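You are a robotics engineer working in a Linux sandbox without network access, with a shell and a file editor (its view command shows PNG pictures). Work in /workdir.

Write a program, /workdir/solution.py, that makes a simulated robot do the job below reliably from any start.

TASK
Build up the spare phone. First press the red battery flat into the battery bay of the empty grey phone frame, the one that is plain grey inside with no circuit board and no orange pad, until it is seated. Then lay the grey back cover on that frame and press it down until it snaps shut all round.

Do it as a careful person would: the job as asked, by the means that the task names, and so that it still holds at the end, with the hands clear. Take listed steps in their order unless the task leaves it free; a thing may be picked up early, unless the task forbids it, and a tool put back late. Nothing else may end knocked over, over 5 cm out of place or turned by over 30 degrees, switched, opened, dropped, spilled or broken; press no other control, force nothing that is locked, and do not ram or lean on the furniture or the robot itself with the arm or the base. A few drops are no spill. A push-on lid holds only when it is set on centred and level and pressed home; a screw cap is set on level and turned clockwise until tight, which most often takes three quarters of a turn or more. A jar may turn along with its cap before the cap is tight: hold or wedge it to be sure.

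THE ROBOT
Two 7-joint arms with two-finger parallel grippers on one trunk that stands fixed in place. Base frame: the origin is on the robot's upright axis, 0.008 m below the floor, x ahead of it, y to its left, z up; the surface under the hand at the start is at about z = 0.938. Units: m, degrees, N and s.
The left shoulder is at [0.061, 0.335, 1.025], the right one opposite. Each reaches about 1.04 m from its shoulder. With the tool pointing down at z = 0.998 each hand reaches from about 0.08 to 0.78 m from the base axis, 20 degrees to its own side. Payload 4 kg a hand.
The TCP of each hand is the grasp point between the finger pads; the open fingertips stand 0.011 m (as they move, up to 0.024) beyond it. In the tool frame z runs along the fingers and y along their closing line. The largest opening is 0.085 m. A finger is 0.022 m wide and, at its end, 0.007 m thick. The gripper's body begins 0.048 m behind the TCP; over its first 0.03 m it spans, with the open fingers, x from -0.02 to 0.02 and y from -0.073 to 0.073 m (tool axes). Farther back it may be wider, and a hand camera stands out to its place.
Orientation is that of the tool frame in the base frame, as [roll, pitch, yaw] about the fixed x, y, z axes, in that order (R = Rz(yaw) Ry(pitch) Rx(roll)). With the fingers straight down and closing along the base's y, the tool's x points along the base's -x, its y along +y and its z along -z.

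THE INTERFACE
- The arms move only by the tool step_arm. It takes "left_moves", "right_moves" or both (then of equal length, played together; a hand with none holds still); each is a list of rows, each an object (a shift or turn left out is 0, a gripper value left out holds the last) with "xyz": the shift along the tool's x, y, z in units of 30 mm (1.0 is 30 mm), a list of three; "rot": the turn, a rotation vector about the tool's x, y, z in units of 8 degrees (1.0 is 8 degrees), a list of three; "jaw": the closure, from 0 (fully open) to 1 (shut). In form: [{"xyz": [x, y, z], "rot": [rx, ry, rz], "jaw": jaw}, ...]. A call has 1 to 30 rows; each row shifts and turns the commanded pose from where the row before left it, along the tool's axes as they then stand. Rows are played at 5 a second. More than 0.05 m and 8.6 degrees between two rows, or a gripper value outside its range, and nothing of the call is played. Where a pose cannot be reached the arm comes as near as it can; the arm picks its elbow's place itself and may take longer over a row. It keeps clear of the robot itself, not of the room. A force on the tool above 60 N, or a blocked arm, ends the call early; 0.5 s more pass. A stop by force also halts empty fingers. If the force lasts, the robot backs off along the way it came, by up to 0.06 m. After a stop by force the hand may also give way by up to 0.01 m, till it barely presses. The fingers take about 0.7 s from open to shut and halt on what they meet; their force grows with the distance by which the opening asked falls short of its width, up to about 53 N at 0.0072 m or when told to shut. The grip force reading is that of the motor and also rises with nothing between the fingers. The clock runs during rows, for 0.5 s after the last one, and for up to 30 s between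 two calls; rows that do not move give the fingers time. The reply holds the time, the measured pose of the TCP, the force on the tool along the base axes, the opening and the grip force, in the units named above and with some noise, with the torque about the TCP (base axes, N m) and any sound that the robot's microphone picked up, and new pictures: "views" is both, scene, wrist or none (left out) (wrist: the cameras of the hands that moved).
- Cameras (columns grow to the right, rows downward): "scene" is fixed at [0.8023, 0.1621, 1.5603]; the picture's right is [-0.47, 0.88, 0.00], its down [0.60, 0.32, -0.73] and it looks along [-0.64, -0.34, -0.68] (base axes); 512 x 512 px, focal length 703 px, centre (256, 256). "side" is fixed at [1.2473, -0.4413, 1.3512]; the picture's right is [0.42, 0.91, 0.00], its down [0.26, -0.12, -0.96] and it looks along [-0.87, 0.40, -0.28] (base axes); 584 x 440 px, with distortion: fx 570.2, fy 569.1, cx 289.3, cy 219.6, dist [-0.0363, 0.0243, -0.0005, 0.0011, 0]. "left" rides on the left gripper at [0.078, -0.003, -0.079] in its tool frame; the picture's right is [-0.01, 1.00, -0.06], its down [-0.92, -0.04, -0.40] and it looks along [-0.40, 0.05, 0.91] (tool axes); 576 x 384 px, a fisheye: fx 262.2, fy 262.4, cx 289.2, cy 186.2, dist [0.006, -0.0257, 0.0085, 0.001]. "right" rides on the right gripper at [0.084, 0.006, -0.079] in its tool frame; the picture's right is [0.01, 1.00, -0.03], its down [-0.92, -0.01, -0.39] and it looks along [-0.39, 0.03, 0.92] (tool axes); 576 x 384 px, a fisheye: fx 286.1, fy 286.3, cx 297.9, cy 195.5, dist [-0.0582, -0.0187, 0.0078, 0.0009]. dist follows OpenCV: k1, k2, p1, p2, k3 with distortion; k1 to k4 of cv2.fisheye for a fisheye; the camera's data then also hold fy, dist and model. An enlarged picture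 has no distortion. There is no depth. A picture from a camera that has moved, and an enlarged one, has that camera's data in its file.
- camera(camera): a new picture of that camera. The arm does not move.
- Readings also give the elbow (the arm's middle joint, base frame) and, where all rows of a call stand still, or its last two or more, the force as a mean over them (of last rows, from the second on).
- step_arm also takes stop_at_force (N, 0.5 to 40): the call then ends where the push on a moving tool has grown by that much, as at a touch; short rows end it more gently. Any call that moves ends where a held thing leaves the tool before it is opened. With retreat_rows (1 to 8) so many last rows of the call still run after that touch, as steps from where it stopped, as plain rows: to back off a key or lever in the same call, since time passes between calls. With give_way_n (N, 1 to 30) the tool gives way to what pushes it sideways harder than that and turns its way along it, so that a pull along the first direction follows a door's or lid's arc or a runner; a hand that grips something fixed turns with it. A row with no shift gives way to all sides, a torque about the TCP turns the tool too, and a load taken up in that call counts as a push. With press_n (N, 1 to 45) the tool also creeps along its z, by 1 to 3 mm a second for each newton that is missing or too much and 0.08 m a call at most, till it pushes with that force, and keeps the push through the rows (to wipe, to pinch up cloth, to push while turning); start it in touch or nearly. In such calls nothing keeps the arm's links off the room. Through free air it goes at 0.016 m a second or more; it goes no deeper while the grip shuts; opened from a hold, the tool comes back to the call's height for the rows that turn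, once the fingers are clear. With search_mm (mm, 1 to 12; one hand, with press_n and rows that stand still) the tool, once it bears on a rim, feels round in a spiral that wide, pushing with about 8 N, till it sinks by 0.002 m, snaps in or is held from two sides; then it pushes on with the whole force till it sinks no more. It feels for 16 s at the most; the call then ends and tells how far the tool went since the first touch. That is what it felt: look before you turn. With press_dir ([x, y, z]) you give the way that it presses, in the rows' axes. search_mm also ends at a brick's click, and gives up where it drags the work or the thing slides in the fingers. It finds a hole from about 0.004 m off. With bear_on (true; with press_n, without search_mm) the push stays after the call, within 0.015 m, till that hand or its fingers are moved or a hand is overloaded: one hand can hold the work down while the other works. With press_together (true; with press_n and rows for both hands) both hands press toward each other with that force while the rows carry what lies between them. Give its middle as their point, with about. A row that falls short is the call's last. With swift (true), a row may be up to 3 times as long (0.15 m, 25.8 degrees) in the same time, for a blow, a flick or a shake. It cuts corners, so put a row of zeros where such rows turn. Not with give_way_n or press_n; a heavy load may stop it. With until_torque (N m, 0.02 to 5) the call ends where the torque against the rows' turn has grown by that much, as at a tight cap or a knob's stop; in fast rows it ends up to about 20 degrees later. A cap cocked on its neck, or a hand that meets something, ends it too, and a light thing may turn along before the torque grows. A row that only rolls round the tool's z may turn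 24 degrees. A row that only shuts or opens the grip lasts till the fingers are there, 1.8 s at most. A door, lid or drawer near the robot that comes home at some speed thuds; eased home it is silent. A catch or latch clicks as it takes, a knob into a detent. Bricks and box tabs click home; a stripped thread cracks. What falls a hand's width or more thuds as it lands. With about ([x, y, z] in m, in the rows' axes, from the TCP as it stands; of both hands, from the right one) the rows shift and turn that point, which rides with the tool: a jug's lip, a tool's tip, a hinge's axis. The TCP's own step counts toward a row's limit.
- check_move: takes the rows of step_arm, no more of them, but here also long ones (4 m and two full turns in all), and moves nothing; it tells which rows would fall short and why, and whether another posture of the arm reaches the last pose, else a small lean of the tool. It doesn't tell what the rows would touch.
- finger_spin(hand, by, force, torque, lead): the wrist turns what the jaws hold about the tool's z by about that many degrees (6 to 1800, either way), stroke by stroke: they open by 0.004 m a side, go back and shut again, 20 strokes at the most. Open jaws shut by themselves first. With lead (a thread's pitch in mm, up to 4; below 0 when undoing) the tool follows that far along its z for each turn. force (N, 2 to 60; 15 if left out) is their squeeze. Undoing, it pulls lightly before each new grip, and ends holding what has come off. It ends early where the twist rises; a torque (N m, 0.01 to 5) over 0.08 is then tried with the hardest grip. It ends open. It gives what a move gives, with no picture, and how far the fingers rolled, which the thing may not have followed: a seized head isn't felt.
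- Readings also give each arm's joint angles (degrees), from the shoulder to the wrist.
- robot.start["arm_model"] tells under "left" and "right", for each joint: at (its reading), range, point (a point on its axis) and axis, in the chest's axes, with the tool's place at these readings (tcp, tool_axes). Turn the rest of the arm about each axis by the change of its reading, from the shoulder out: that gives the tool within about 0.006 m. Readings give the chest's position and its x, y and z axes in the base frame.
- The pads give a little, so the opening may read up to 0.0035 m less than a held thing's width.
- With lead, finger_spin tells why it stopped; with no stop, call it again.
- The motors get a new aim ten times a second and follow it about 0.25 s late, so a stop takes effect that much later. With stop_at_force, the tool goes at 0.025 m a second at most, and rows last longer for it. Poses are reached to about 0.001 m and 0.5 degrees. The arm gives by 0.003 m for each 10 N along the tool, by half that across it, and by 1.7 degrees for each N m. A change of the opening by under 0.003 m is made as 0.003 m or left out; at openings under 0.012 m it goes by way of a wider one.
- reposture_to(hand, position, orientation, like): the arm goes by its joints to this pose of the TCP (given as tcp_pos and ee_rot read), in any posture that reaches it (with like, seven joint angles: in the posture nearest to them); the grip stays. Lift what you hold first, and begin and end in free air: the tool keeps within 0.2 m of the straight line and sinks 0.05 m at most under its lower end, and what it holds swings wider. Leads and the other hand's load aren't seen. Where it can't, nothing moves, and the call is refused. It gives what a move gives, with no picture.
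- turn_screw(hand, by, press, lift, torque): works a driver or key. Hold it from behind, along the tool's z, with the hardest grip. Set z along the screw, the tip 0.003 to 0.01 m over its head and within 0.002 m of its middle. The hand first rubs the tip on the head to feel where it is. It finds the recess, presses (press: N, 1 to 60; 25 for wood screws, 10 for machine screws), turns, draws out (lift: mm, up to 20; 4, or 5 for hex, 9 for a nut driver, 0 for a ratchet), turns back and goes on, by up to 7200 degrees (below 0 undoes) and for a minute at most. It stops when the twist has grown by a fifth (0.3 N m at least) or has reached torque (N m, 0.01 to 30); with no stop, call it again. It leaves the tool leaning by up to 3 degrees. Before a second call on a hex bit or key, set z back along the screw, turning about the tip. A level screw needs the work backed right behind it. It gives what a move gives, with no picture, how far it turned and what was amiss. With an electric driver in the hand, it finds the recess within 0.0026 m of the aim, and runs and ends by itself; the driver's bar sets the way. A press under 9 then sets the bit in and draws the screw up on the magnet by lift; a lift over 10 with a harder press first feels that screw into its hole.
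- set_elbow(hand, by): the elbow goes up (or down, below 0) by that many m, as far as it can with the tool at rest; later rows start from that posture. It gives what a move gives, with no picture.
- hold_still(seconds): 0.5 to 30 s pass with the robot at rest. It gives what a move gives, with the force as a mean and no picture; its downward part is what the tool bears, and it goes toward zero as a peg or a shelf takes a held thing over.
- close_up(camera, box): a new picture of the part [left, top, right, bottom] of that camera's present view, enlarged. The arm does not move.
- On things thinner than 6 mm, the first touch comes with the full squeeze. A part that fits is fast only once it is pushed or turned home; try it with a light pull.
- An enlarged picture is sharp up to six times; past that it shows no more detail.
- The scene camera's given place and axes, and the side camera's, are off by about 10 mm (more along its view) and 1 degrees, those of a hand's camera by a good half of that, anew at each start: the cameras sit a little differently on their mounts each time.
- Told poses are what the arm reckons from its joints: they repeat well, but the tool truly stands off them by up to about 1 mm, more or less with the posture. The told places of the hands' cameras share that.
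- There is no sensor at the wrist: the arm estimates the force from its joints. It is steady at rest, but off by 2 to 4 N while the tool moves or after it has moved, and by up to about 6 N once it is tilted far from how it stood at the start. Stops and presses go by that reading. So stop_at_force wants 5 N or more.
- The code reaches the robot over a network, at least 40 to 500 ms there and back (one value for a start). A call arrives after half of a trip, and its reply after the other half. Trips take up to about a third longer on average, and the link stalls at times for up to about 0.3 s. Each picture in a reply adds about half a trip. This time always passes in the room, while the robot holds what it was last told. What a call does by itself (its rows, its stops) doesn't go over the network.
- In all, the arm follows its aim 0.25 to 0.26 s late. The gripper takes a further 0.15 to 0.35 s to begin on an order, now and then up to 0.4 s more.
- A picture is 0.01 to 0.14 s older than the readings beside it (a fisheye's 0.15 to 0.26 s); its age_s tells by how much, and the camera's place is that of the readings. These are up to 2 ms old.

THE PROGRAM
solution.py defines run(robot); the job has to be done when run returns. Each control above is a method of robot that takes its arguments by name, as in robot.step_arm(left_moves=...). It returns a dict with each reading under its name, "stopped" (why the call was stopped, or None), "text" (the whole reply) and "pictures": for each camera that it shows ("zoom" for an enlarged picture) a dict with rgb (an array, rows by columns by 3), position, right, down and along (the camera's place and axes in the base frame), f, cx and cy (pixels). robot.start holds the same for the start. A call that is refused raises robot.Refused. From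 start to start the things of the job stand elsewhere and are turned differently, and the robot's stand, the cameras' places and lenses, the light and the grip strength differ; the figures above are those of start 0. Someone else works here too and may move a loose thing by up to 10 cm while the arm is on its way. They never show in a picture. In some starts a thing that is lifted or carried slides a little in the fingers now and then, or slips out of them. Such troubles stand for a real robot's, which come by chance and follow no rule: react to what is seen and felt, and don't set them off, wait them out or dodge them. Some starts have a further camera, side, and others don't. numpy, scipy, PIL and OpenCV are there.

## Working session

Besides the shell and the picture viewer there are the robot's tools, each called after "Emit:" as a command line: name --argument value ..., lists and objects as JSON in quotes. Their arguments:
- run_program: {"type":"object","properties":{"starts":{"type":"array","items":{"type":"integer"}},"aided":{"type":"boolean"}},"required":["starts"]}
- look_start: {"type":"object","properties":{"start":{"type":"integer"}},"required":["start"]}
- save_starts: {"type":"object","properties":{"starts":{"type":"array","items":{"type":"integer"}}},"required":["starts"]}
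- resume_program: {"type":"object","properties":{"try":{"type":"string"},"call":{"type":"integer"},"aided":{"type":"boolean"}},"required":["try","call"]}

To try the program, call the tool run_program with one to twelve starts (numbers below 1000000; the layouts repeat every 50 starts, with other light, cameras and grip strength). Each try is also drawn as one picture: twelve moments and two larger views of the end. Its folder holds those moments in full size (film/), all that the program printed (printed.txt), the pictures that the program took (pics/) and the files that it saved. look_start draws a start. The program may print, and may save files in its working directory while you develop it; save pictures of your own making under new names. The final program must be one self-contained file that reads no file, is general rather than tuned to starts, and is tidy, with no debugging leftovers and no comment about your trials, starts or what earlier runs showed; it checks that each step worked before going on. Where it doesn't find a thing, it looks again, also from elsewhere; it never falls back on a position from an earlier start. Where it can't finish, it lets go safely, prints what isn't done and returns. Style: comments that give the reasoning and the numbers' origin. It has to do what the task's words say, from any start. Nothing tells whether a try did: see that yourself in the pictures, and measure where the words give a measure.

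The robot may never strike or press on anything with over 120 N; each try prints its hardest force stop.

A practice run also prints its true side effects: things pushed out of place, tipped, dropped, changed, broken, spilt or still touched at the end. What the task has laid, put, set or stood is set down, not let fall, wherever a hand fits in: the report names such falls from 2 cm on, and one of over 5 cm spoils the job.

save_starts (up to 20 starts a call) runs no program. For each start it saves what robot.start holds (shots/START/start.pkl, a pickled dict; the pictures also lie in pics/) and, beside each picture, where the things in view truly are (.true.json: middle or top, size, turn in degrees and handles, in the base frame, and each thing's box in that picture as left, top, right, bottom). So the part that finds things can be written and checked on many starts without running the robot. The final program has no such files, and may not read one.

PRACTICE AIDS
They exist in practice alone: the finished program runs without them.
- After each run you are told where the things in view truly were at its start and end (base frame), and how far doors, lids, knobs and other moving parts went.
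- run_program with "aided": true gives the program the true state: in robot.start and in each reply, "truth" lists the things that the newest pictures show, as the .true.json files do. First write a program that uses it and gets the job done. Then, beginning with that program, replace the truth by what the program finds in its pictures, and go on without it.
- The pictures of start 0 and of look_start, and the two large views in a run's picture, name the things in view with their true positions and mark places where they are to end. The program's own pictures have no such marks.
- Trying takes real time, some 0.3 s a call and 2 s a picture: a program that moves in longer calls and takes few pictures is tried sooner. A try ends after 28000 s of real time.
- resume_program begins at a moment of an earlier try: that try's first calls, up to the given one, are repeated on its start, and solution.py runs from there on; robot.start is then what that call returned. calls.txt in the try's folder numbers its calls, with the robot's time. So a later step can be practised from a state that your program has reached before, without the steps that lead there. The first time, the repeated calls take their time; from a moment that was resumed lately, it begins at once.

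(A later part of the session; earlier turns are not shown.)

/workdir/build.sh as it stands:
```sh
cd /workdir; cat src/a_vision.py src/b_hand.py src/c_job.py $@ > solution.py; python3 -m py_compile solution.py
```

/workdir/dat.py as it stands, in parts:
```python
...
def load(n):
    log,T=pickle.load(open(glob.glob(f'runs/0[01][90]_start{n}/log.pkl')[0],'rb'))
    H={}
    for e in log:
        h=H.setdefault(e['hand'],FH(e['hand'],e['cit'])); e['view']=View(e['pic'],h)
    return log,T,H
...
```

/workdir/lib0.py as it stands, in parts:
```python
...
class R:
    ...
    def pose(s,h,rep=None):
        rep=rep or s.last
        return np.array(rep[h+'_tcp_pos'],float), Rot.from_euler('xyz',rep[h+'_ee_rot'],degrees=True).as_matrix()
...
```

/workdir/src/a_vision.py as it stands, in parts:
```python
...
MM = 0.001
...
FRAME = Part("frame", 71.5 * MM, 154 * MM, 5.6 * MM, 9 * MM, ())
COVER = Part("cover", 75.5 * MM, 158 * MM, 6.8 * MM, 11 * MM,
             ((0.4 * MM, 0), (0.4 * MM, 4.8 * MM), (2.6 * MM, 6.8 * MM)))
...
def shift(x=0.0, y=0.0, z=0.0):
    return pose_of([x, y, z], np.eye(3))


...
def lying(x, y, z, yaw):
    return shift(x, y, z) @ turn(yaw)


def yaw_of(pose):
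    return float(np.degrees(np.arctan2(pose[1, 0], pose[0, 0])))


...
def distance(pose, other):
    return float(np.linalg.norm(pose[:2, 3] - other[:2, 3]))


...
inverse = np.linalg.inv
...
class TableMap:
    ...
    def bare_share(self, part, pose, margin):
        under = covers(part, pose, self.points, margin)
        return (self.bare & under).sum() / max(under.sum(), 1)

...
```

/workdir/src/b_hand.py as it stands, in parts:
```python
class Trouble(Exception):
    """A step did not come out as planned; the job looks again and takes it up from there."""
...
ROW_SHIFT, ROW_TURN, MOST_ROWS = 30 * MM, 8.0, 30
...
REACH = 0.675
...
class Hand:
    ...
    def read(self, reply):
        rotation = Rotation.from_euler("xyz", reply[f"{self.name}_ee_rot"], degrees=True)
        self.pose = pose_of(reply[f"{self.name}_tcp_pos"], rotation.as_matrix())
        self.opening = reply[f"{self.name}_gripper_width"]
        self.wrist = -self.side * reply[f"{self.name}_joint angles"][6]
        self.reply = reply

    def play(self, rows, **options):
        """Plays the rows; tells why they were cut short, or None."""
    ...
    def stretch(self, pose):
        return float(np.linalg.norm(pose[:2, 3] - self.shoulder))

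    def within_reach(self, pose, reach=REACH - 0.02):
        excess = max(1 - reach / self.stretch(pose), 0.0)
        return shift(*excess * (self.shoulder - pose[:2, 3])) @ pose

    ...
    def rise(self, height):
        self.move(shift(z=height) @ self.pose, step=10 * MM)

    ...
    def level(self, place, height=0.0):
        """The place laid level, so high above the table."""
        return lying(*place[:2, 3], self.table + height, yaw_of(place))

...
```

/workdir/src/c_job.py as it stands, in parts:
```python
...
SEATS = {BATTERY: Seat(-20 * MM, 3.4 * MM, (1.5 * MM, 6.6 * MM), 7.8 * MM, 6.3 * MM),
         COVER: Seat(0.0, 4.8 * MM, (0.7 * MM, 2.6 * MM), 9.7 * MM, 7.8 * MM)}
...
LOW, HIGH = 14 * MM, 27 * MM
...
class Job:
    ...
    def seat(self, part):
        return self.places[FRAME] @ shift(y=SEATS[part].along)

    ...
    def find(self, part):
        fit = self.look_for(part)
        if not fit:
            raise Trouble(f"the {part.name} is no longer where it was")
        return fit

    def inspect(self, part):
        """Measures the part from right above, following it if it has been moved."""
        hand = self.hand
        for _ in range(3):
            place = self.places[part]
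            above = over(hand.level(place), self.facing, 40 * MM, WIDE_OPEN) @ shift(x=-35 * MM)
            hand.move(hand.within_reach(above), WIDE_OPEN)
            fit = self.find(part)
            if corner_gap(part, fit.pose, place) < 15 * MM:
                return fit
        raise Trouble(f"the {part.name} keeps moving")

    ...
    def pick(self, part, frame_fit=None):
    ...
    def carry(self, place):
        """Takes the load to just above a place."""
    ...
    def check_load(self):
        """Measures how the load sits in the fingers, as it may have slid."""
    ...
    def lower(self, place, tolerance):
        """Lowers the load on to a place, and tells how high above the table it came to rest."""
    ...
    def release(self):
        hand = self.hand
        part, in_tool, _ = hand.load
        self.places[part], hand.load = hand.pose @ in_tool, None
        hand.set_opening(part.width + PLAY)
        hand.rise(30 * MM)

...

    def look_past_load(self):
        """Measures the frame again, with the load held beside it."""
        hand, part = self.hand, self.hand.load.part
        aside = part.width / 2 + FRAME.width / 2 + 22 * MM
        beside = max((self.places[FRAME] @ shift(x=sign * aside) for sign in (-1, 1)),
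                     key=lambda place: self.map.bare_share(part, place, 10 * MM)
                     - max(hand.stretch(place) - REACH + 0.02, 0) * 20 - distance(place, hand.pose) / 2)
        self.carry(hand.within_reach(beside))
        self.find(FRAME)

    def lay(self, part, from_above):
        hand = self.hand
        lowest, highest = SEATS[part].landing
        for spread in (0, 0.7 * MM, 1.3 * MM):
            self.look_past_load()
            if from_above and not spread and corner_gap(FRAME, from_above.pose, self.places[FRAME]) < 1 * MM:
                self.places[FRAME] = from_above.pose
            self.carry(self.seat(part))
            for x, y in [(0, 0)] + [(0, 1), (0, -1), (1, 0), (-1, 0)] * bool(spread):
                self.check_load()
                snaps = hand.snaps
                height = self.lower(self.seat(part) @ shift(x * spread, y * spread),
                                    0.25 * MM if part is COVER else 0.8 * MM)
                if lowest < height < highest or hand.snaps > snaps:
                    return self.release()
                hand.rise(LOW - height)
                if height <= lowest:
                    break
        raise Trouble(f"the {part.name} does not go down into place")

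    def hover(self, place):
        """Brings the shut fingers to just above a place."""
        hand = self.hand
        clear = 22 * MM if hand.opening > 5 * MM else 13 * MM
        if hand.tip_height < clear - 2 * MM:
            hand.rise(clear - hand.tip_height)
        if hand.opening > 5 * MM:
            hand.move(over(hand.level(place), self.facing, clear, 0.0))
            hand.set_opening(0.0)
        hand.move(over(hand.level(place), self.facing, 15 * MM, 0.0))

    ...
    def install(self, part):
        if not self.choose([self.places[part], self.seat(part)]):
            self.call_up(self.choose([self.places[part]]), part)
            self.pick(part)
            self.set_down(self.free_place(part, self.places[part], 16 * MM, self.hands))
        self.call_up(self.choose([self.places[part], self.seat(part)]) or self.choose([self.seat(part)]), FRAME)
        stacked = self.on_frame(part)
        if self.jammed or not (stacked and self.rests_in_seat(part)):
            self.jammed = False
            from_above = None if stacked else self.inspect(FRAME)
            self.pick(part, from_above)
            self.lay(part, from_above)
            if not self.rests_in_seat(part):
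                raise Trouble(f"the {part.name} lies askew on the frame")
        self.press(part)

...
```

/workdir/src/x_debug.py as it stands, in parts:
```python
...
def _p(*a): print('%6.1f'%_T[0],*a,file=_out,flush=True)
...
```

View /tmp/m.png

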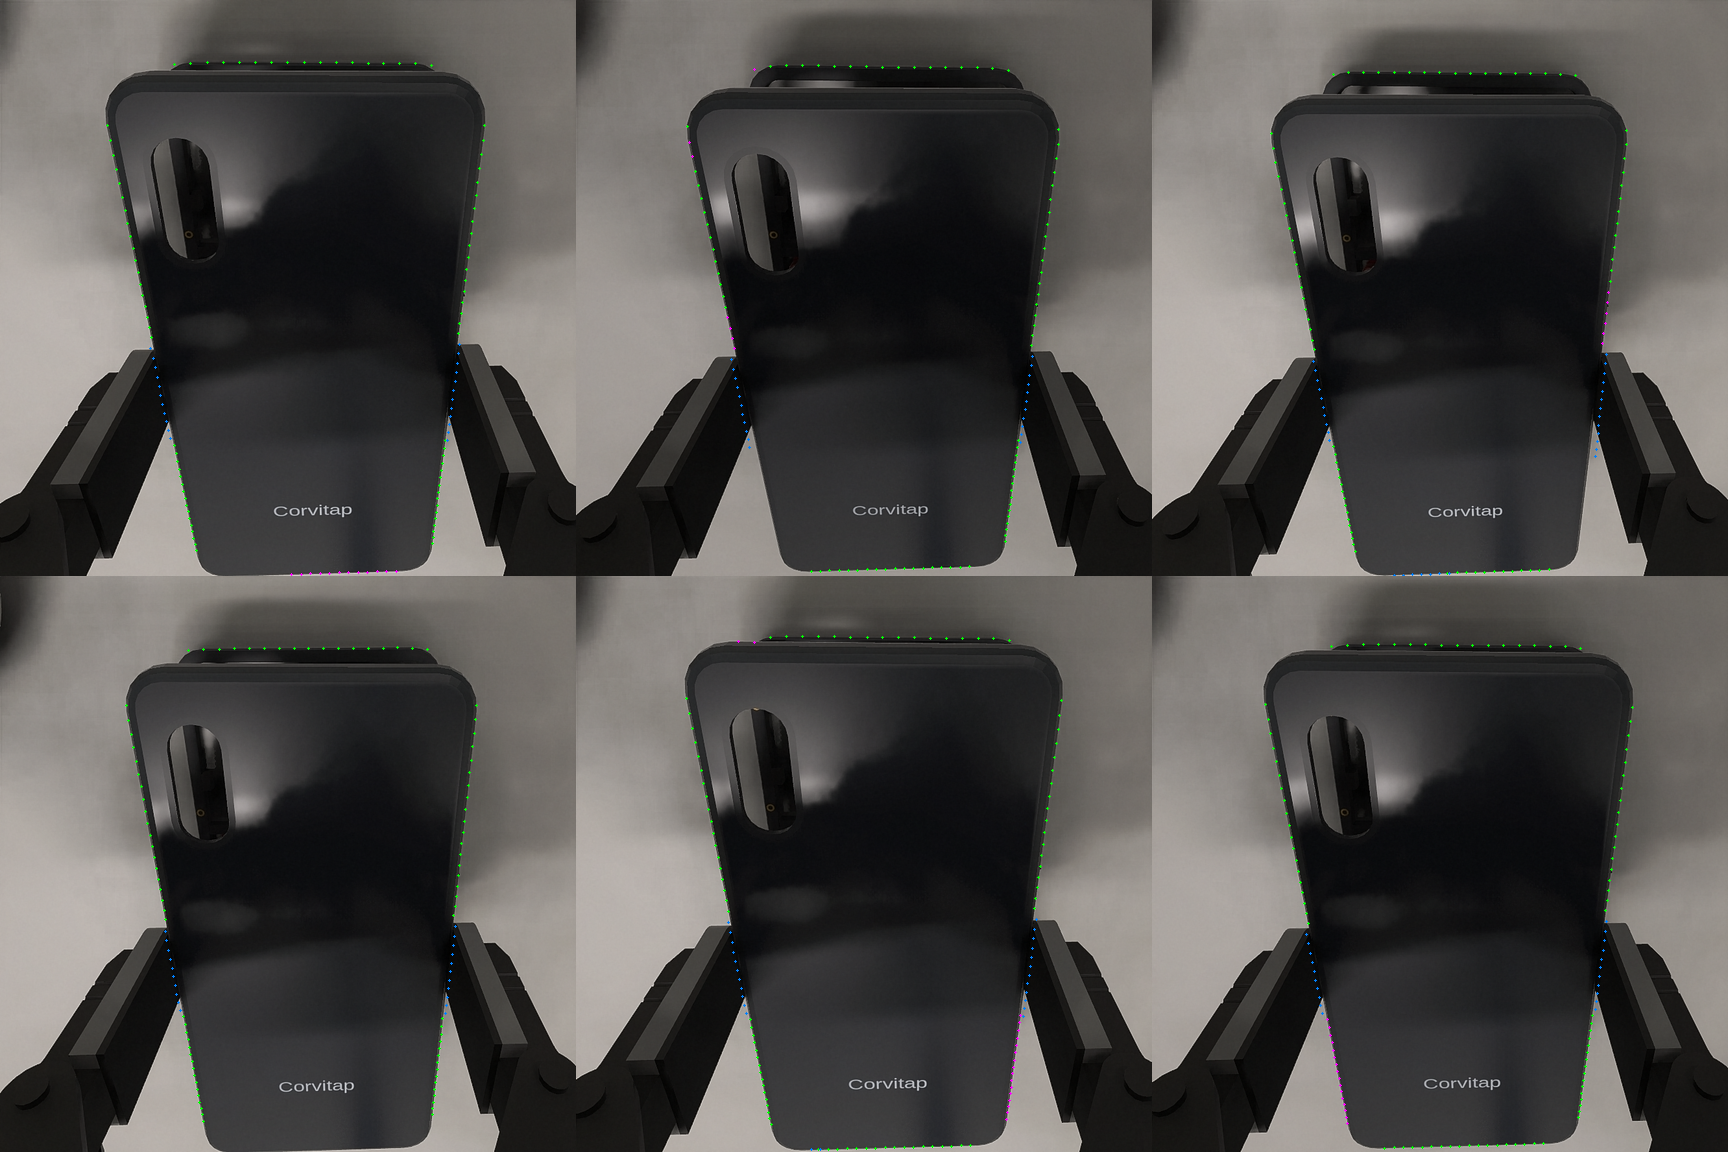

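```bash
cd /workdir && python3 lg.py 019_start4 | awk '$1>=34' | grep -v "None$" | cut -c1-160 | head; python3 lg.py 019_start4 36 37 44; sed -n '1,/battery is pressed/p' runs/019_start4/dbg.txt | grep -E "PRINT|left the|shove|room|touch|feel|landed|sight  left battery" | cut -c1-150
```

```text
34 303.0 right cover ((10, 10, 4, 2, 2, 5),) [485.55 -240.56 921.00 y-165.68 t0.00] [486.52 -241.73 921.08 y-166.06 t0.21]
35 318.1 right frame ((10, 10, 1.5, 0.3, 0.3, 5),) [402.77 -61.90 921.00 y167.26 t0.00] [402.70 -61.81 921.16 y167.37 t0.13]
36 326.3 right cover ((10, 10, 4, 2, 2, 5),) [402.85 -61.63 921.00 y167.30 t0.00] [411.99 -63.53 924.11 y167.05 t4.52]
56 341.0 right cover ((10, 10, 4, 2, 2, 5),) [411.00 -64.27 921.00 y168.00 t0.00] [411.67 -63.94 925.04 y166.85 t3.53]
76 371.1 right cover ((10, 10, 4, 2, 2, 5),) [410.62 -63.20 921.00 y168.00 t0.00] [411.52 -63.60 925.37 y166.82 t3.47]
96 401.5 right cover ((10, 10, 4, 2, 2, 5),) [411.65 -62.71 921.00 y168.00 t0.00] [411.66 -63.66 924.95 y166.87 t3.58]
97 417.5 right cover ((10, 10, 4, 2, 2, 5),) [411.66 -63.66 921.00 y166.87 t0.00] [411.89 -64.14 923.77 y167.19 t3.84]
  unrecognised; plain fit 0.0 [411.95 -63.91 923.43 y167.17 t1.14] [12.304335832595825, -0.024939347058534622] 0.00011625203441060219
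  unrecognised; plain fit 0.0 [415.37 -66.81 921.00 y168.00 t0.00] [0.08575141429901123, 0.09445488452911377] 0.00011625203441060219
   5.5 sight  left battery [474.90 97.10 938.00 y78.00 t0.00] -> Fit(1.00 [481.04 96.65 921.37 y79.17 t1.04])
  40.4 touch -0.76
  52.9 touch -0.76
  62.0 sight  left battery [481.04 96.65 921.37 y79.17 t1.04] -> Fit(1.00 [482.55 94.27 921.18 y80.05 t0.20])
  69.6 touch 0.10
  77.0    #38 step_arm  [0.4868, 0.0021, 0.9535] [-0.4, 0.4, -0.2] 0.058 [58.4, 38.4, 38.7, 75.6, -23.9, 74.1, -55.5] ['stopped in row 6 (left hand): 
  77.0 PRINT Looking again: the battery slipped out of the fingers.
  82.8 sight  left battery [486.80 2.10 934.77 y126.20 t0.00] -> None
  82.8 sight  left battery [484.30 37.10 921.00 y111.00 t0.00] -> Fit(1.00 [483.96 35.91 921.64 y109.75 t0.47])
  86.3 sight  left battery [483.96 35.91 921.64 y109.75 t0.47] -> Fit(1.00 [483.93 35.83 921.03 y109.81 t0.35])
  88.2 sight  left battery [483.93 35.83 921.03 y109.81 t0.35] -> Fit(1.00 [483.93 35.78 921.11 y109.80 t0.36])
  90.7 sight  left battery [483.93 35.78 921.11 y109.80 t0.36] -> Fit(1.00 [483.87 36.03 921.15 y109.79 t0.38])
  98.4 touch 0.10
 107.6    #59 step_arm  [0.4899, -0.0808, 0.9543] [-0.2, -0.2, 0.0] 0.058 [63.2, 47.6, 45.5, 60.7, -32.0, 83.0, -101.6] ['stopped in row 9 (left hand)
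 107.6 PRINT Looking again: the battery slipped out of the fingers.
 113.7 sight  left battery [489.90 -80.80 935.57 y167.20 t0.00] -> Fit(1.00 [488.26 -58.03 921.29 y156.29 t0.30])
 116.0 sight  left battery [488.26 -58.03 921.29 y156.29 t0.30] -> Fit(1.00 [488.52 -57.97 921.20 y156.30 t0.24])
 124.8 sight  left battery [488.52 -57.97 921.20 y156.30 t0.24] -> Fit(1.00 [488.32 -57.92 921.09 y156.27 t0.07])
 124.8 room [21 20 20 19 19 17 17 17 16 15 14 14 13 13 13 12 11 11 10 10  8]
 132.5 touch 0.20
 137.7    #75 step_arm  [0.4895, -0.055, 0.9538] [0.3, -0.4, -0.1] 0.0572 [42.9, 40.3, 2.4, 64.8, -1.6, 74.8, 72.8] ['stopped in row 4 (left hand): th
 137.7 PRINT Looking again: the battery slipped out of the fingers.
 143.8 sight  left battery [488.33 -57.76 935.07 y156.50 t0.10] -> Fit(1.00 [484.28 -56.02 921.02 y158.15 t0.12])
 148.8 sight  left battery [484.28 -56.02 921.02 y158.15 t0.12] -> Fit(1.00 [484.47 -56.02 921.16 y158.16 t0.06])
 148.8 room [15 14 14 14 13 13 12 11 11 10 10 10  9  9  8  8  7  7  6  6  5]
 156.2 touch 0.20
 161.4    #89 step_arm  [0.4919, -0.0368, 0.9542] [-1.8, 0.6, 0.8] 0.058 [41.0, 38.9, 1.8, 67.4, -1.4, 73.6, 72.8] ['stopped in row 4 (left hand): the
 161.4 PRINT Looking again: the battery slipped out of the fingers.
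 167.2 sight  left battery [484.01 -56.33 935.54 y158.00 t0.20] -> Fit(1.00 [483.67 -54.21 921.05 y158.69 t0.07])
 172.0 sight  left battery [483.67 -54.21 921.05 y158.69 t0.07] -> Fit(1.00 [483.89 -54.29 921.20 y158.69 t0.09])
 172.0 room [14 13 13 12 12 12 11 11 10 10  9  9  8  8  7  7  7  6  6  5  5]
 179.6 touch 0.40
 193.7       landed -0.45 0.08 5.41 yaw 0.03
 199.5 sight  left battery [408.13 -41.89 926.41 y167.40 t0.13] -> Fit(1.00 [407.71 -41.55 925.59 y167.27 t0.11])
 209.9 feel  [407.71 -41.55 925.59 y167.27 t0.11] -> 6.90
 220.0 feel  [407.71 -41.55 925.59 y167.27 t0.11] -> 6.80
 230.5 feel  [407.71 -41.55 925.59 y167.27 t0.11] -> 5.40
 236.8 feel  [412.77 -19.15 925.57 y167.27 t0.11] -> 5.40
 243.2 feel  [402.65 -63.95 925.62 y167.27 t0.11] -> 5.50
 245.1 PRINT The battery is pressed home.
```

View /tmp/m.png

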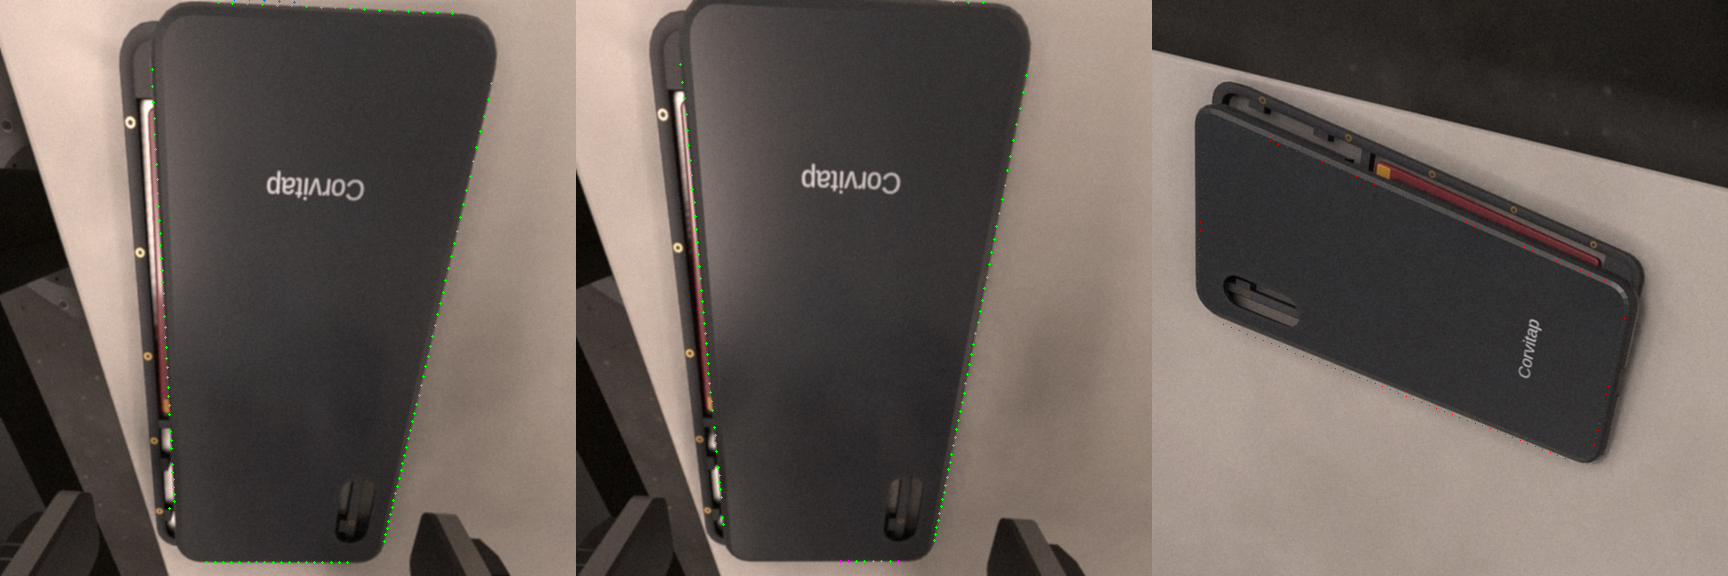

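```bash
cd /workdir && sed -n '/battery is pressed/,$p' runs/019_start12/dbg.txt | grep -E "aim err|landed" | awk '{ if($2=="aim") printf("(%s %s %s) ",$4,$5,$8); else printf(" => %s %s %s h %s\n",$3,$4,$7,$5)}'
```

```text
(-0.04 0.19 0.20)  => -0.04 0.19 0.20 h 0.21
(0.21 -0.13 0.31) (-0.44 0.14 0.31) (-0.08 0.06 -0.19)  => 0.42 -0.16 -0.19 h 1.58
(0.49 0.13 -0.06) (0.29 0.03 -0.06) (-0.05 -0.17 -0.06)  => 0.60 -0.59 -0.16 h 1.87
(0.34 0.30 -0.12) (0.02 -0.06 -0.10)  => 0.59 -0.23 -0.01 h 1.58
(-0.68 0.78 0.44) (0.33 -0.37 -0.05) (0.18 -0.37 -0.05) (0.18 -0.22 -0.05)  => 0.08 -0.02 -0.05 h 5.98
(0.40 0.60 -0.09) (-0.20 -0.30 -0.09) (-0.02 -0.15 -0.08)  => 0.73 0.11 -0.08 h 1.70
(0.17 0.12 -0.18) (-0.03 0.12 -0.18)  => 0.27 0.07 -0.18 h 6.00
(-0.08 0.09 -0.16)  => 0.24 -0.06 -0.17 h 6.00
(0.15 -0.19 0.32) (0.01 -0.39 -0.19) (0.01 -0.39 -0.19) (0.00 0.49 0.12) (0.00 0.49 0.12) (-0.37 -0.06 0.11)  => -0.20 -0.06 0.11 h 1.39
(0.49 0.12 0.01) (0.39 0.02 0.01) (0.49 0.02 0.01) (-0.11 0.11 0.01)  => -0.61 0.31 0.01 h 1.69
(-0.04 0.19 -0.17)  => -0.14 0.04 -0.17 h 4.88
(-0.02 -0.24 -0.25) (0.07 -0.24 0.25) (-0.13 -0.24 0.25) (0.68 0.66 -0.25) (0.18 0.06 -0.25) (0.17 -0.04 0.25)  => 0.15 -0.21 0.26 h 5.36
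(0.26 -0.54 0.20) (-0.29 -0.44 -0.31) (0.27 0.61 -0.28) (-0.24 -0.14 0.20) (-0.24 -0.14 0.20) (-0.24 -0.24 0.20)  => 0.06 -0.17 0.20 h 5.75
(0.05 0.36 -0.26) (0.30 0.01 -0.26) (0.12 -0.49 0.05) (-0.01 -0.34 0.13) (-0.36 0.11 0.05) (-0.31 0.21 0.04)  => 0.02 -0.27 -0.06 h 5.85
(0.14 -0.17 0.01)  => 0.49 -0.52 -0.08 h 5.76
(-0.05 -0.50 -0.11) (0.43 -0.28 0.19) (0.02 0.03 0.29) (-0.08 0.23 0.29) (-0.22 0.25 -0.22) (0.03 0.03 -0.21)  => -0.27 0.10 -0.21 h 5.86
(-0.01 0.06 0.21)  => -0.31 -0.57 0.19 h 1.80
(-0.14 -0.77 0.13) (-0.52 -0.41 0.12) (0.09 0.58 0.12) (-0.04 -0.87 -0.37) (-0.11 0.38 0.12) (0.09 0.48 0.12)  => 0.16 0.46 0.12 h 5.88
(0.52 0.29 0.24) (0.02 -0.51 0.24) (0.80 0.23 -0.25) (-0.98 -0.11 0.24) (-0.07 -0.01 -0.26) (0.03 0.09 -0.26)  => 0.37 -0.31 0.24 h 1.37
(0.50 -0.18 -0.09) (0.00 0.12 -0.09)  => 0.10 0.20 -0.09 h 1.57
```

```bash
cd /workdir && python3 - <<'E'
s=open('src/c_job.py').read()
a=s.index('    def look_past_load(self):'); b=s.index('    def hover(self, place):')
s=s[:a]+'''    def look_past_load(self):
        """Holds the load over bare table beside the frame, and measures both from there."""
        hand, part = self.hand, self.hand.load.part
        aside = part.width / 2 + FRAME.width / 2 + 22 * MM
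        beside = max((self.places[FRAME] @ shift(x, y) for x in (-aside, aside) for y in (0, -35 * MM, 35 * MM)),
                     key=lambda place: self.map.bare_share(part, place, 10 * MM)
                     - max(hand.stretch(place) - REACH + 0.02, 0) * 20
                     - distance(place, hand.pose) / 3 - distance(place, self.places[FRAME]) * 3)
        self.carry(hand.within_reach(beside))
        self.check_load()
        self.find(FRAME)

    def lay(self, part):
        hand = self.hand
        lowest, highest = SEATS[part].landing
        for spread in (0, 0.6 * MM, 1.2 * MM):
            self.look_past_load()
            self.carry(self.seat(part))
            for x, y in [(0, 0), (0, 1), (0, -1), (1, 0), (-1, 0)][:5 if spread else 2]:
                snaps = hand.snaps
                height = self.lower(self.seat(part) @ shift(x * spread, y * spread),
                                    0.35 * MM if part is COVER else 0.8 * MM)
                if lowest < height < highest or hand.snaps > snaps:
                    return self.release()
                if height <= lowest:
                    break
                hand.rise(10 * MM - height)
            hand.rise(5 * MM)
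        raise Trouble(f"the {part.name} does not go down into place")

'''+s[b:]
s=s.replace('''            from_above = None if stacked else self.inspect(FRAME)
            self.pick(part, from_above)
            self.lay(part, from_above)
''','''            self.pick(part, None if stacked else self.inspect(FRAME))
            self.lay(part)
''')
s=s.replace("shift(x=-35 * MM)","shift(x=-22 * MM)")
open('src/c_job.py','w').write(s)
E
cat > src/e_search.py <<'E'

_lay0=Job.lay
_K=[0]
_OFF=[(1.5,0,0),(0,1.5,0),(-1.5,-1.5,0),(0,-2.5,0),(0,0,1.0)]
def _lay(self,part):
    hand=self.hand
    while part is COVER and _K[0]<2*len(_OFF):
        x,y,a=_OFF[_K[0]//2]; mode=_K[0]%2; _K[0]+=1
        self.look_past_load(); self.carry(self.seat(part))
        snaps=hand.snaps
        h=self.lower(self.seat(part)@lying(x*MM,y*MM,0,a),0.5*MM)
        if mode:
            hand.play([{}]*5,press_n=8,search_mm=3)
        else:
            t=np.arange(1,25); r=np.minimum(t/8,2.2)*MM/ROW_SHIFT
            P=np.vstack([[0,0],np.c_[r*np.cos(t*np.pi/4),r*np.sin(t*np.pi/4)]])
            hand.play([{"xyz":[*d.tolist(),0]} for d in np.diff(P,axis=0)],press_n=3)
        d=inverse(hand.level(self.seat(part)))@hand.pose@hand.load.in_tool
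        _p('TRIAL mode %d want %.1f %.1f %.1f h %.2f got %.2f %.2f %.2f yaw %.2f'%(mode,x,y,a,h*1e3,*d[:3,3]*1e3,yaw_of(d)),hand.reply[hand.name+'_ft_force'])
        if hand.snaps>snaps: return self.release()
        hand.rise(LOW)
    return _lay0(self,part)
Job.lay=_lay
E
sh build.sh src/e_search.py src/x_debug.py
```

```text
(no output)
```

Emit:
run_program --starts '[0,9]'

```text
start 0: the program ran to its end; ended at 524 s after 243 calls; force stops 0; side effects: none; picture: runs/020_start0/film.png
truly, at the start (base frame, m): spare phone frame middle [0.42, -0.027, 0.941], turned -96.0 degrees; grey back cover middle [0.446, -0.195, 0.941], turned -175.0 degrees; red phone battery middle [0.425, 0.13, 0.94], turned 87.0 degrees; scrap shield can middle [0.603, 0.082, 0.946], turned 106.0 degrees; scrap shield can middle [0.598, 0.063, 0.946], turned -134.0 degrees; steel scrap dish middle [0.606, 0.071, 0.947], turned 106.0 degrees; battery bracket middle [0.603, -0.119, 0.945], turned to 0.0 degrees (shut 0.0, open 95.0); scrap shield can middle [0.617, 0.069, 0.946], turned -14.0 degrees; black phone under repair middle [0.625, -0.123, 0.941], turned 139.0 degrees; corroded green board middle [0.62, 0.233, 0.939], turned -174.0 degrees; green phone battery middle [0.638, -0.108, 0.942], turned 139.0 degrees; cleaner start button middle [0.705, 0.197, 1.011], slid to -0.0 (shut 0.0, open 0.003); phone power key middle [0.57, -0.377, 0.941], slid to -0.0 (shut 0.0, open 0.001); black back cover middle [0.609, -0.361, 0.942], turned 173.0 degrees; hot plate dial middle [0.706, 0.025, 0.996], turned to 0.0 degrees (shut 0.0, open 90.0); customer phone middle [0.609, -0.361, 0.941], turned 173.0 degrees
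truly, at the end (base frame, m): spare phone frame middle [0.436, -0.028, 0.941], turned -95.0 degrees; alcohol dispenser dish middle [0.61, -0.499, 1.023], slid to -0.0 (shut 0.0, open 0.005); alcohol dispenser middle [0.61, -0.499, 0.977], turned 94.0 degrees; black back cover middle [0.609, -0.361, 0.942], turned 173.0 degrees; customer phone middle [0.609, -0.361, 0.941], turned 173.0 degrees; blue opening pick middle [0.746, -0.451, 0.948], turned 106.0 degrees; corroded green board middle [0.62, 0.233, 0.939], turned -174.0 degrees; phone middle frame middle [0.732, -0.356, 0.95], turned 179.0 degrees; coin vibration motor middle [0.711, -0.287, 0.952], turned 179.0 degrees; soldering iron lead middle [0.689, 0.67, 0.942]; small steel strip middle [0.728, -0.288, 0.952], turned 179.0 degrees; cleaner start button middle [0.705, 0.197, 1.011], slid to -0.0 (shut 0.0, open 0.003); small green antenna board middle [0.747, -0.288, 0.952], turned 179.0 degrees; curing lamp button middle [0.815, 0.352, 1.007], slid to -0.0 (shut 0.0, open 0.003); blue keypad board middle [0.813, -0.512, 0.95], turned 100.0 degrees; charging port board middle [0.796, -0.36, 0.948], turned 74.0 degrees
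truly, parts that move: battery bracket turns from 0 (shut) to 95 (open) degrees: 0 at the start, 0 to 0 on the way, 0 at the end; cleaner start button slides from 0 (shut) to 3 (open) mm: -0 at the start, -0 to -0 on the way, -0 at the end; phone power key slides from 0 (shut) to 1 (open) mm: -0 at the start, -0 to -0 on the way, -0 at the end; hot plate dial turns from 0 (shut) to 90 (open) degrees: 0 at the start, 0 to 0 on the way, 0 at the end; alcohol dispenser dish slides from 0 (shut) to 5 (open) mm: -0 at the start, -0 to -0 on the way, -0 at the end; curing lamp button slides from 0 (shut) to 3 (open) mm: -0 at the start, -0 to -0 on the way, -0 at the end
The battery is pressed home.
The cover is pressed home.

start 9: the program ran to its end; ended at 228 s after 123 calls; force stops 0; side effects: none; picture: runs/020_start9/film.png
truly, at the start (base frame, m): spare phone frame middle [0.411, -0.136, 0.929], turned -172.0 degrees; grey back cover middle [0.505, -0.147, 0.93], turned -169.0 degrees; red phone battery middle [0.466, 0.169, 0.928], turned 108.0 degrees; battery bracket middle [0.648, -0.056, 0.933], turned to 0.0 degrees (shut 0.0, open 95.0); scrap shield can middle [0.615, 0.133, 0.935], turned 174.0 degrees; steel scrap dish middle [0.626, 0.132, 0.936], turned 54.0 degrees; scrap shield can middle [0.63, 0.122, 0.935], turned -66.0 degrees; scrap shield can middle [0.632, 0.141, 0.935], turned 54.0 degrees; black phone under repair middle [0.67, -0.064, 0.93], turned 131.0 degrees; black back cover middle [0.684, -0.278, 0.93], turned -167.0 degrees; customer phone middle [0.684, -0.278, 0.929], turned -167.0 degrees; green phone battery middle [0.685, -0.051, 0.93], turned 131.0 degrees; alcohol dispenser dish middle [0.701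, -0.429, 1.012], slid to -0.0 (shut 0.0, open 0.005); hot plate dial middle [0.735, 0.111, 0.984], turned to 0.0 degrees (shut 0.0, open 90.0); corroded green board middle [0.62, 0.319, 0.928], turned -170.0 degrees; alcohol dispenser middle [0.701, -0.429, 0.965], turned 69.0 degrees
truly, at the end (base frame, m): spare phone frame middle [0.411, -0.136, 0.929], turned -172.0 degrees; alcohol dispenser dish middle [0.701, -0.429, 1.012], slid to -0.0 (shut 0.0, open 0.005); alcohol dispenser middle [0.701, -0.429, 0.965], turned 69.0 degrees; corroded green board middle [0.62, 0.319, 0.928], turned -170.0 degrees; black back cover middle [0.684, -0.278, 0.93], turned -167.0 degrees; customer phone middle [0.684, -0.278, 0.929], turned -167.0 degrees; grey back cover middle [0.505, -0.147, 0.93], turned -169.0 degrees; cleaner lid middle [0.82, 0.33, 1.022], turned to -0.0 degrees (shut 0.0, open 100.0); red phone battery middle [0.485, -0.123, 0.935], turned -173.0 degrees; ultrasonic cleaner middle [0.795, 0.328, 0.973], turned -86.0 degrees
truly, parts that move: battery bracket turns from 0 (shut) to 95 (open) degrees: 0 at the start, 0 to 0 on the way, 0 at the end; alcohol dispenser dish slides from 0 (shut) to 5 (open) mm: -0 at the start, -0 to -0 on the way, -0 at the end; hot plate dial turns from 0 (shut) to 90 (open) degrees: 0 at the start, 0 to 0 on the way, 0 at the end; cleaner start button slides from 0 (shut) to 3 (open) mm: -0 at the start, -0 to -0 on the way, -0 at the end; bracket screw turns from 0 (shut) to 720 (open) degrees: 0 at the start, 0 to 0 on the way, 0 at the end; phone power key slides from 0 (shut) to 1 (open) mm: -0 at the start, -0 to -0 on the way, -0 at the end; curing lamp button slides from 0 (shut) to 3 (open) mm: -0 at the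 start, -0 to -0 on the way, -0 at the end; cleaner lid turns from 0 (shut) to 100 (open) degrees: -0 at the start, -0 to -0 on the way, -0 at the end
Looking again: the battery slipped out of the fingers.
Looking again: the battery slipped out of the fingers.
Looking again: the battery had to be slid to a better place.
Looking again: the battery had to be slid to a better place.
Looking again: the battery had to be slid to a better place.
Looking again: the battery had to be slid to a better place.
Not done: the battery is not pressed home.
Not done: the cover is not pressed home.
```

```bash
cd /workdir && sed -n '/lay  cover/,$p' runs/020_start0/dbg.txt | grep -E "TRIAL|PRINT|snap|feel|check_load|sight|step_arm 8" | sed 's/\] \[[-0-9., ]*\] 0.07[0-9]* \[[-0-9., ]*\]//' | cut -c1-330;  sed -n '/slipped/,$p' runs/020_start9/dbg.txt | cut -c1-170 | head -64
```

```text
 192.8 check_load change [-0.2   1.23  0.32] [0.17 0.08 0.19]
 192.8 sight  right frame [420.57 -28.59 938.09 y-96.76 t0.10] -> Fit(1.00 [420.87 -28.38 937.76 y-96.77 t0.08])
 210.4 TRIAL mode 0 want 1.5 0.0 0.0 h 5.73 got -0.32 1.37 1.83 yaw -0.24 [0.1, 2.0, 2.4]
 215.5 check_load change [ 0.03 -0.36 -0.03] [ 0.15  0.07 -0.01]
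 215.5 sight  right frame [420.87 -28.38 937.76 y-96.77 t0.08] -> Fit(1.00 [421.97 -28.52 937.73 y-97.08 t0.06])
 242.0    #114 step_arm 8 [0.4237, -0.031, 0.9572 ['the right tool went since the first touch: [0.0024, -0.0017, -0.0003]']
 242.0 TRIAL mode 1 want 1.5 0.0 0.0 h 5.70 got 2.00 2.84 5.00 yaw -0.94 [2.2, 2.7, 5.4]
 247.2 check_load change [-0.03 -0.01  0.13] [ 0.04  0.15 -0.04]
 247.2 sight  right frame [421.97 -28.52 937.73 y-97.08 t0.06] -> Fit(1.00 [424.67 -27.23 937.77 y-98.16 t0.08])
 259.7 TRIAL mode 0 want 0.0 1.5 0.0 h 4.52 got -0.67 4.49 1.63 yaw -0.10 [-0.2, 1.6, 3.4]
 266.7 check_load change [0.   0.49 0.1 ] [-0.7   0.1  -0.04]
 266.7 sight  right frame [424.67 -27.23 937.77 y-98.16 t0.08] -> Fit(1.00 [428.41 -27.55 938.23 y-98.24 t0.10])
 292.1    #134 step_arm 8 [0.4321, -0.0277, 0.9533 ['the right tool went since the first touch: [0.0031, -0.0001, -0.0001]']
 292.1 TRIAL mode 1 want 0.0 1.5 0.0 h 1.95 got -0.50 5.19 1.35 yaw 1.14 [-0.2, 3.5, 7.3]
 299.6 check_load change [ 0.03 -0.02  0.1 ] [-0.57  0.01 -0.03]
 299.6 sight  right frame [428.41 -27.55 938.23 y-98.24 t0.10] -> Fit(1.00 [432.25 -30.94 938.38 y-98.10 t0.12])
 317.2 TRIAL mode 0 want -1.5 -1.5 0.0 h 5.85 got -3.27 0.38 5.46 yaw 0.39 [0.6, 1.3, 1.8]
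 324.7 check_load change [-0.01 -0.05 -0.01] [ 0.34 -0.01 -0.01]
 324.7 sight  right frame [432.25 -30.94 938.38 y-98.10 t0.12] -> Fit(1.00 [434.58 -28.60 938.31 y-97.71 t0.12])
 349.5    #160 step_arm 8 [0.4327, -0.0291, 0.9533 ['the right tool went since the first touch: [0.0002, -0.0025, -0.0045]']
 349.5 TRIAL mode 1 want -1.5 -1.5 0.0 h 5.83 got 0.69 -0.45 1.42 yaw -0.52 [-1.4, 2.6, 5.3]
 356.5 check_load change [0.06 0.01 0.04] [ 0.29 -0.09 -0.04]
 356.5 sight  right frame [434.58 -28.60 938.31 y-97.71 t0.12] -> Fit(1.00 [433.31 -31.54 937.59 y-97.69 t0.06])
 370.6 TRIAL mode 0 want 0.0 -2.5 0.0 h 3.18 got -1.72 -0.10 3.07 yaw 0.11 [0.0, 1.7, 2.8]
 377.6 check_load change [-0.03  0.15  0.29] [ 1.47 -0.06  0.02]
 377.6 sight  right frame [433.31 -31.54 937.59 y-97.69 t0.06] -> Fit(1.00 [435.40 -30.72 938.10 y-97.17 t0.15])
 405.4    #184 step_arm 8 [0.4284, -0.0316, 0.9526 ['the right tool went since the first touch: [-0.0037, -0.0014, -0.002]']
 405.4 TRIAL mode 1 want 0.0 -2.5 0.0 h 3.33 got 1.61 -5.81 1.01 yaw -0.49 [0.3, 0.4, 7.4]
 412.4 check_load change [-0.05 -0.02  0.38] [ 0.61 -0.1  -0.23]
 412.4 sight  right frame [435.40 -30.72 938.10 y-97.17 t0.15] -> Fit(1.00 [438.83 -33.41 937.75 y-97.27 t0.09])
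 427.4 TRIAL mode 0 want 0.0 0.0 1.0 h 5.88 got -1.01 1.78 5.88 yaw 0.96 [0.0, 1.9, 2.2]
 433.9 check_load change [ 0.04  0.14 -0.1 ] [ 0.49 -0.08  0.21]
 433.9 sight  right frame [438.83 -33.41 937.75 y-97.27 t0.09] -> Fit(1.00 [440.49 -31.34 938.17 y-96.60 t0.11])
 459.6    #208 step_arm 8 [0.4371, -0.0294, 0.9527 ['the right tool went since the first touch: [-0.0027, 0.0017, -0.0044]']
 459.6 TRIAL mode 1 want 0.0 0.0 1.0 h 5.77 got -1.75 -2.49 1.38 yaw 1.61 [1.8, 0.9, 7.1]
 466.5 check_load change [-0.03 -0.05  0.06] [-0.33 -0.11 -0.01]
 466.5 sight  right frame [440.49 -31.34 938.17 y-96.60 t0.11] -> Fit(1.00 [436.54 -28.79 938.25 y-95.38 t0.15])
 479.0 sight  right cover [435.96 -28.78 939.44 y-95.28 t0.34] -> Fit(1.00 [434.86 -28.83 939.41 y-95.14 t0.27])
 487.8 feel  [434.86 -28.83 939.41 y-95.14 t0.27] -> 8.50
 495.3 feel  [434.86 -28.83 939.41 y-95.14 t0.27] -> 8.40
 498.0    #230 step_arm 36 [0.4354, -0.0281, 0.9683] [-5.1, -5.4, 36.3] 0.0 [42.0, 26.7, 5.4, 86.3, -2.9, 66.5, -40.9] ['heard: snap']
 503.4 feel  [434.86 -28.83 939.41 y-95.14 t0.27] -> 7.10
 508.8 feel  [390.80 -24.86 939.54 y-95.14 t0.27] -> 7.20
 514.7 feel  [478.92 -32.79 939.28 y-95.14 t0.27] -> 7.20
 516.4 PRINT The cover is pressed home.
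  77.6 PRINT Looking again: the battery slipped out of the fingers.
  77.6 > release 
  83.2    not recognised: log 10
  83.2 sight  left battery [491.94 -72.02 940.77 y173.60 t0.54] -> None
  83.2 sight  left battery [484.44 -27.02 926.10 y162.00 t0.00] -> Fit(0.99 [484.74 -29.32 929.97 y162.28 t4.42])
  86.3 sight  left battery [484.74 -29.32 929.97 y162.28 t4.42] -> Fit(0.98 [484.96 -29.36 929.92 y162.18 t4.34])
  86.3 > call_up  (left 90) frame
  89.0 sight  left frame [410.64 -136.51 926.38 y-171.83 t0.24] -> Fit(1.00 [410.82 -136.38 926.29 y-171.86 t0.23])
  89.0 > pick  battery Fit(1.00 [410.82 -136.38 926.29 y-171.86 t0.23])
  91.6 sight  left battery [484.96 -29.36 929.92 y162.18 t4.34] -> Fit(0.98 [484.81 -29.53 929.91 y162.20 t4.35])
  91.6 room [22 22 22 22 22 22 22 22 22 22 22 22 22 12 10  9  9  9  9  9  9]
  99.0 touch 2.43
 104.3 > lay  battery
 104.3 > look_past_load 
 104.3 > carry  [498.18 -123.88 926.19 y-171.86 t0.23]
 106.3 check_load change [-0.04  0.3   1.02] [ 0.21 -0.37  0.3 ]
 106.3 sight  left frame [410.82 -136.38 926.29 y-171.86 t0.23] -> Fit(1.00 [411.12 -136.70 926.73 y-171.84 t0.25])
 106.3 > carry  [408.28 -116.90 926.66 y-171.84 t0.25]
 110.6       aim err 0.43 -0.09 11.79 yaw -0.27
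 113.2       landed 0.14 0.06 6.79 yaw -0.37
 113.2 lower  [408.28 -116.90 926.66 y-171.84 t0.25] 0.80 -> 6.79
 116.0       aim err 0.19 -0.40 10.38 yaw 0.13
 118.5       landed -0.05 0.04 6.88 yaw 0.13
 118.5 lower  [408.28 -116.90 926.66 y-171.84 t0.25] 0.80 -> 6.88
 121.2 > look_past_load 
 121.2 > carry  [498.48 -124.17 926.51 y-171.84 t0.25]
 122.9    #67 step_arm  [0.4981, -0.124, 0.9577] [0.7, -0.6, 1.9] 0.0561 [50.3, 49.4, 11.6, 46.7, -8.4, 84.8, 40.1] ['stopped in row 6 (left hand): the held thing left th
 122.9 PRINT Looking again: the battery slipped out of the fingers.
 122.9 > release 
 128.5 sight  left battery [498.20 -124.13 939.98 y-171.60 t0.25] -> Fit(1.00 [484.55 -124.14 934.35 y-172.51 t0.31])
 128.5 > call_up  (left 90) frame
 130.9 sight  left frame [411.12 -136.70 926.73 y-171.84 t0.25] -> Fit(1.00 [410.80 -136.83 926.44 y-171.87 t0.25])
 130.9 > pick  battery Fit(1.00 [410.80 -136.83 926.44 y-171.87 t0.25])
 133.2 sight  left battery [484.55 -124.14 934.35 y-172.51 t0.31] -> Fit(1.00 [484.57 -124.04 934.50 y-172.48 t0.15])
 133.2 room [9 9 9 9 9 9 9 9 9 9 9 9 9 9 9 9 9 9 9 9 9]
 133.2 > shove  battery
 133.2 free_place  battery [484.57 -124.04 934.50 y-172.48 t0.15] 16.00 (left) -> [476.57 -12.04 926.10 y-172.48 t0.00]
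 141.8 feel  [484.57 -124.04 934.50 y-172.48 t0.15] -> 11.10
 147.6    #80 step_arm 6 [0.4813, -0.0636, 0.9574] [-0.4, -1.7, 1.3] 0.0 [48.0, 40.1, 10.5, 64.9, -7.1, 75.4, 44.4] []
 150.4 PRINT Looking again: the battery had to be slid to a better place.
 152.0 sight  left battery [484.57 -124.04 934.50 y-172.48 t0.15] -> Fit(1.00 [484.72 -124.04 934.56 y-172.50 t0.12])
 152.0 > call_up  (left 90) frame
 154.3 sight  left frame [410.80 -136.83 926.44 y-171.87 t0.25] -> Fit(1.00 [410.80 -136.56 926.21 y-171.86 t0.17])
 154.3 > pick  battery Fit(1.00 [410.80 -136.56 926.21 y-171.86 t0.17])
 156.6 sight  left battery [484.72 -124.04 934.56 y-172.50 t0.12] -> Fit(1.00 [484.60 -124.02 934.44 y-172.49 t0.14])
 156.6 room [9 9 9 9 9 9 9 9 9 9 9 9 9 9 9 9 9 9 9 9 9]
 156.6 > shove  battery
 156.6 free_place  battery [484.60 -124.02 934.44 y-172.49 t0.14] 16.00 (left) -> [476.60 -12.02 926.10 y-172.49 t0.00]
 165.5 feel  [484.60 -124.02 934.44 y-172.49 t0.14] -> 10.90
 171.3    #93 step_arm 6 [0.4815, -0.0635, 0.9575] [-0.6, -2.8, 3.8] 0.0 [47.3, 40.3, 9.4, 64.4, -6.7, 75.8, 44.4] []
 174.1 PRINT Looking again: the battery had to be slid to a better place.
 175.7 sight  left battery [484.60 -124.02 934.44 y-172.49 t0.14] -> Fit(1.00 [484.64 -124.21 934.44 y-172.49 t0.10])
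 175.7 > call_up  (left 90) frame
 177.9 sight  left frame [410.80 -136.56 926.21 y-171.86 t0.17] -> Fit(1.00 [410.87 -136.36 926.27 y-171.87 t0.21])
 177.9 > pick  battery Fit(1.00 [410.87 -136.36 926.27 y-171.87 t0.21])
 180.2 sight  left battery [484.64 -124.21 934.44 y-172.49 t0.10] -> Fit(1.00 [484.55 -124.10 934.25 y-172.49 t0.15])
 180.2 room [9 9 9 9 9 9 9 9 9 9 9 9 9 9 9 9 9 9 9 9 9]
 180.2 > shove  battery
 180.2 free_place  battery [484.55 -124.10 934.25 y-172.49 t0.15] 16.00 (left) -> [476.55 -12.10 926.10 y-172.49 t0.00]
 189.0 feel  [484.55 -124.10 934.25 y-172.49 t0.15] -> 11.00
 194.8    #106 step_arm 6 [0.481, -0.0637, 0.9573] [0.9, -1.9, 3.3] 0.0 [47.5, 40.2, 9.1, 64.7, -5.9, 75.5, 43.3] []
 197.6 PRINT Looking again: the battery had to be slid to a better place.
 199.2 sight  left battery [484.55 -124.10 934.25 y-172.49 t0.15] -> Fit(1.00 [484.41 -124.18 934.68 y-172.49 t0.12])
 199.2 > call_up  (left 90) frame
```

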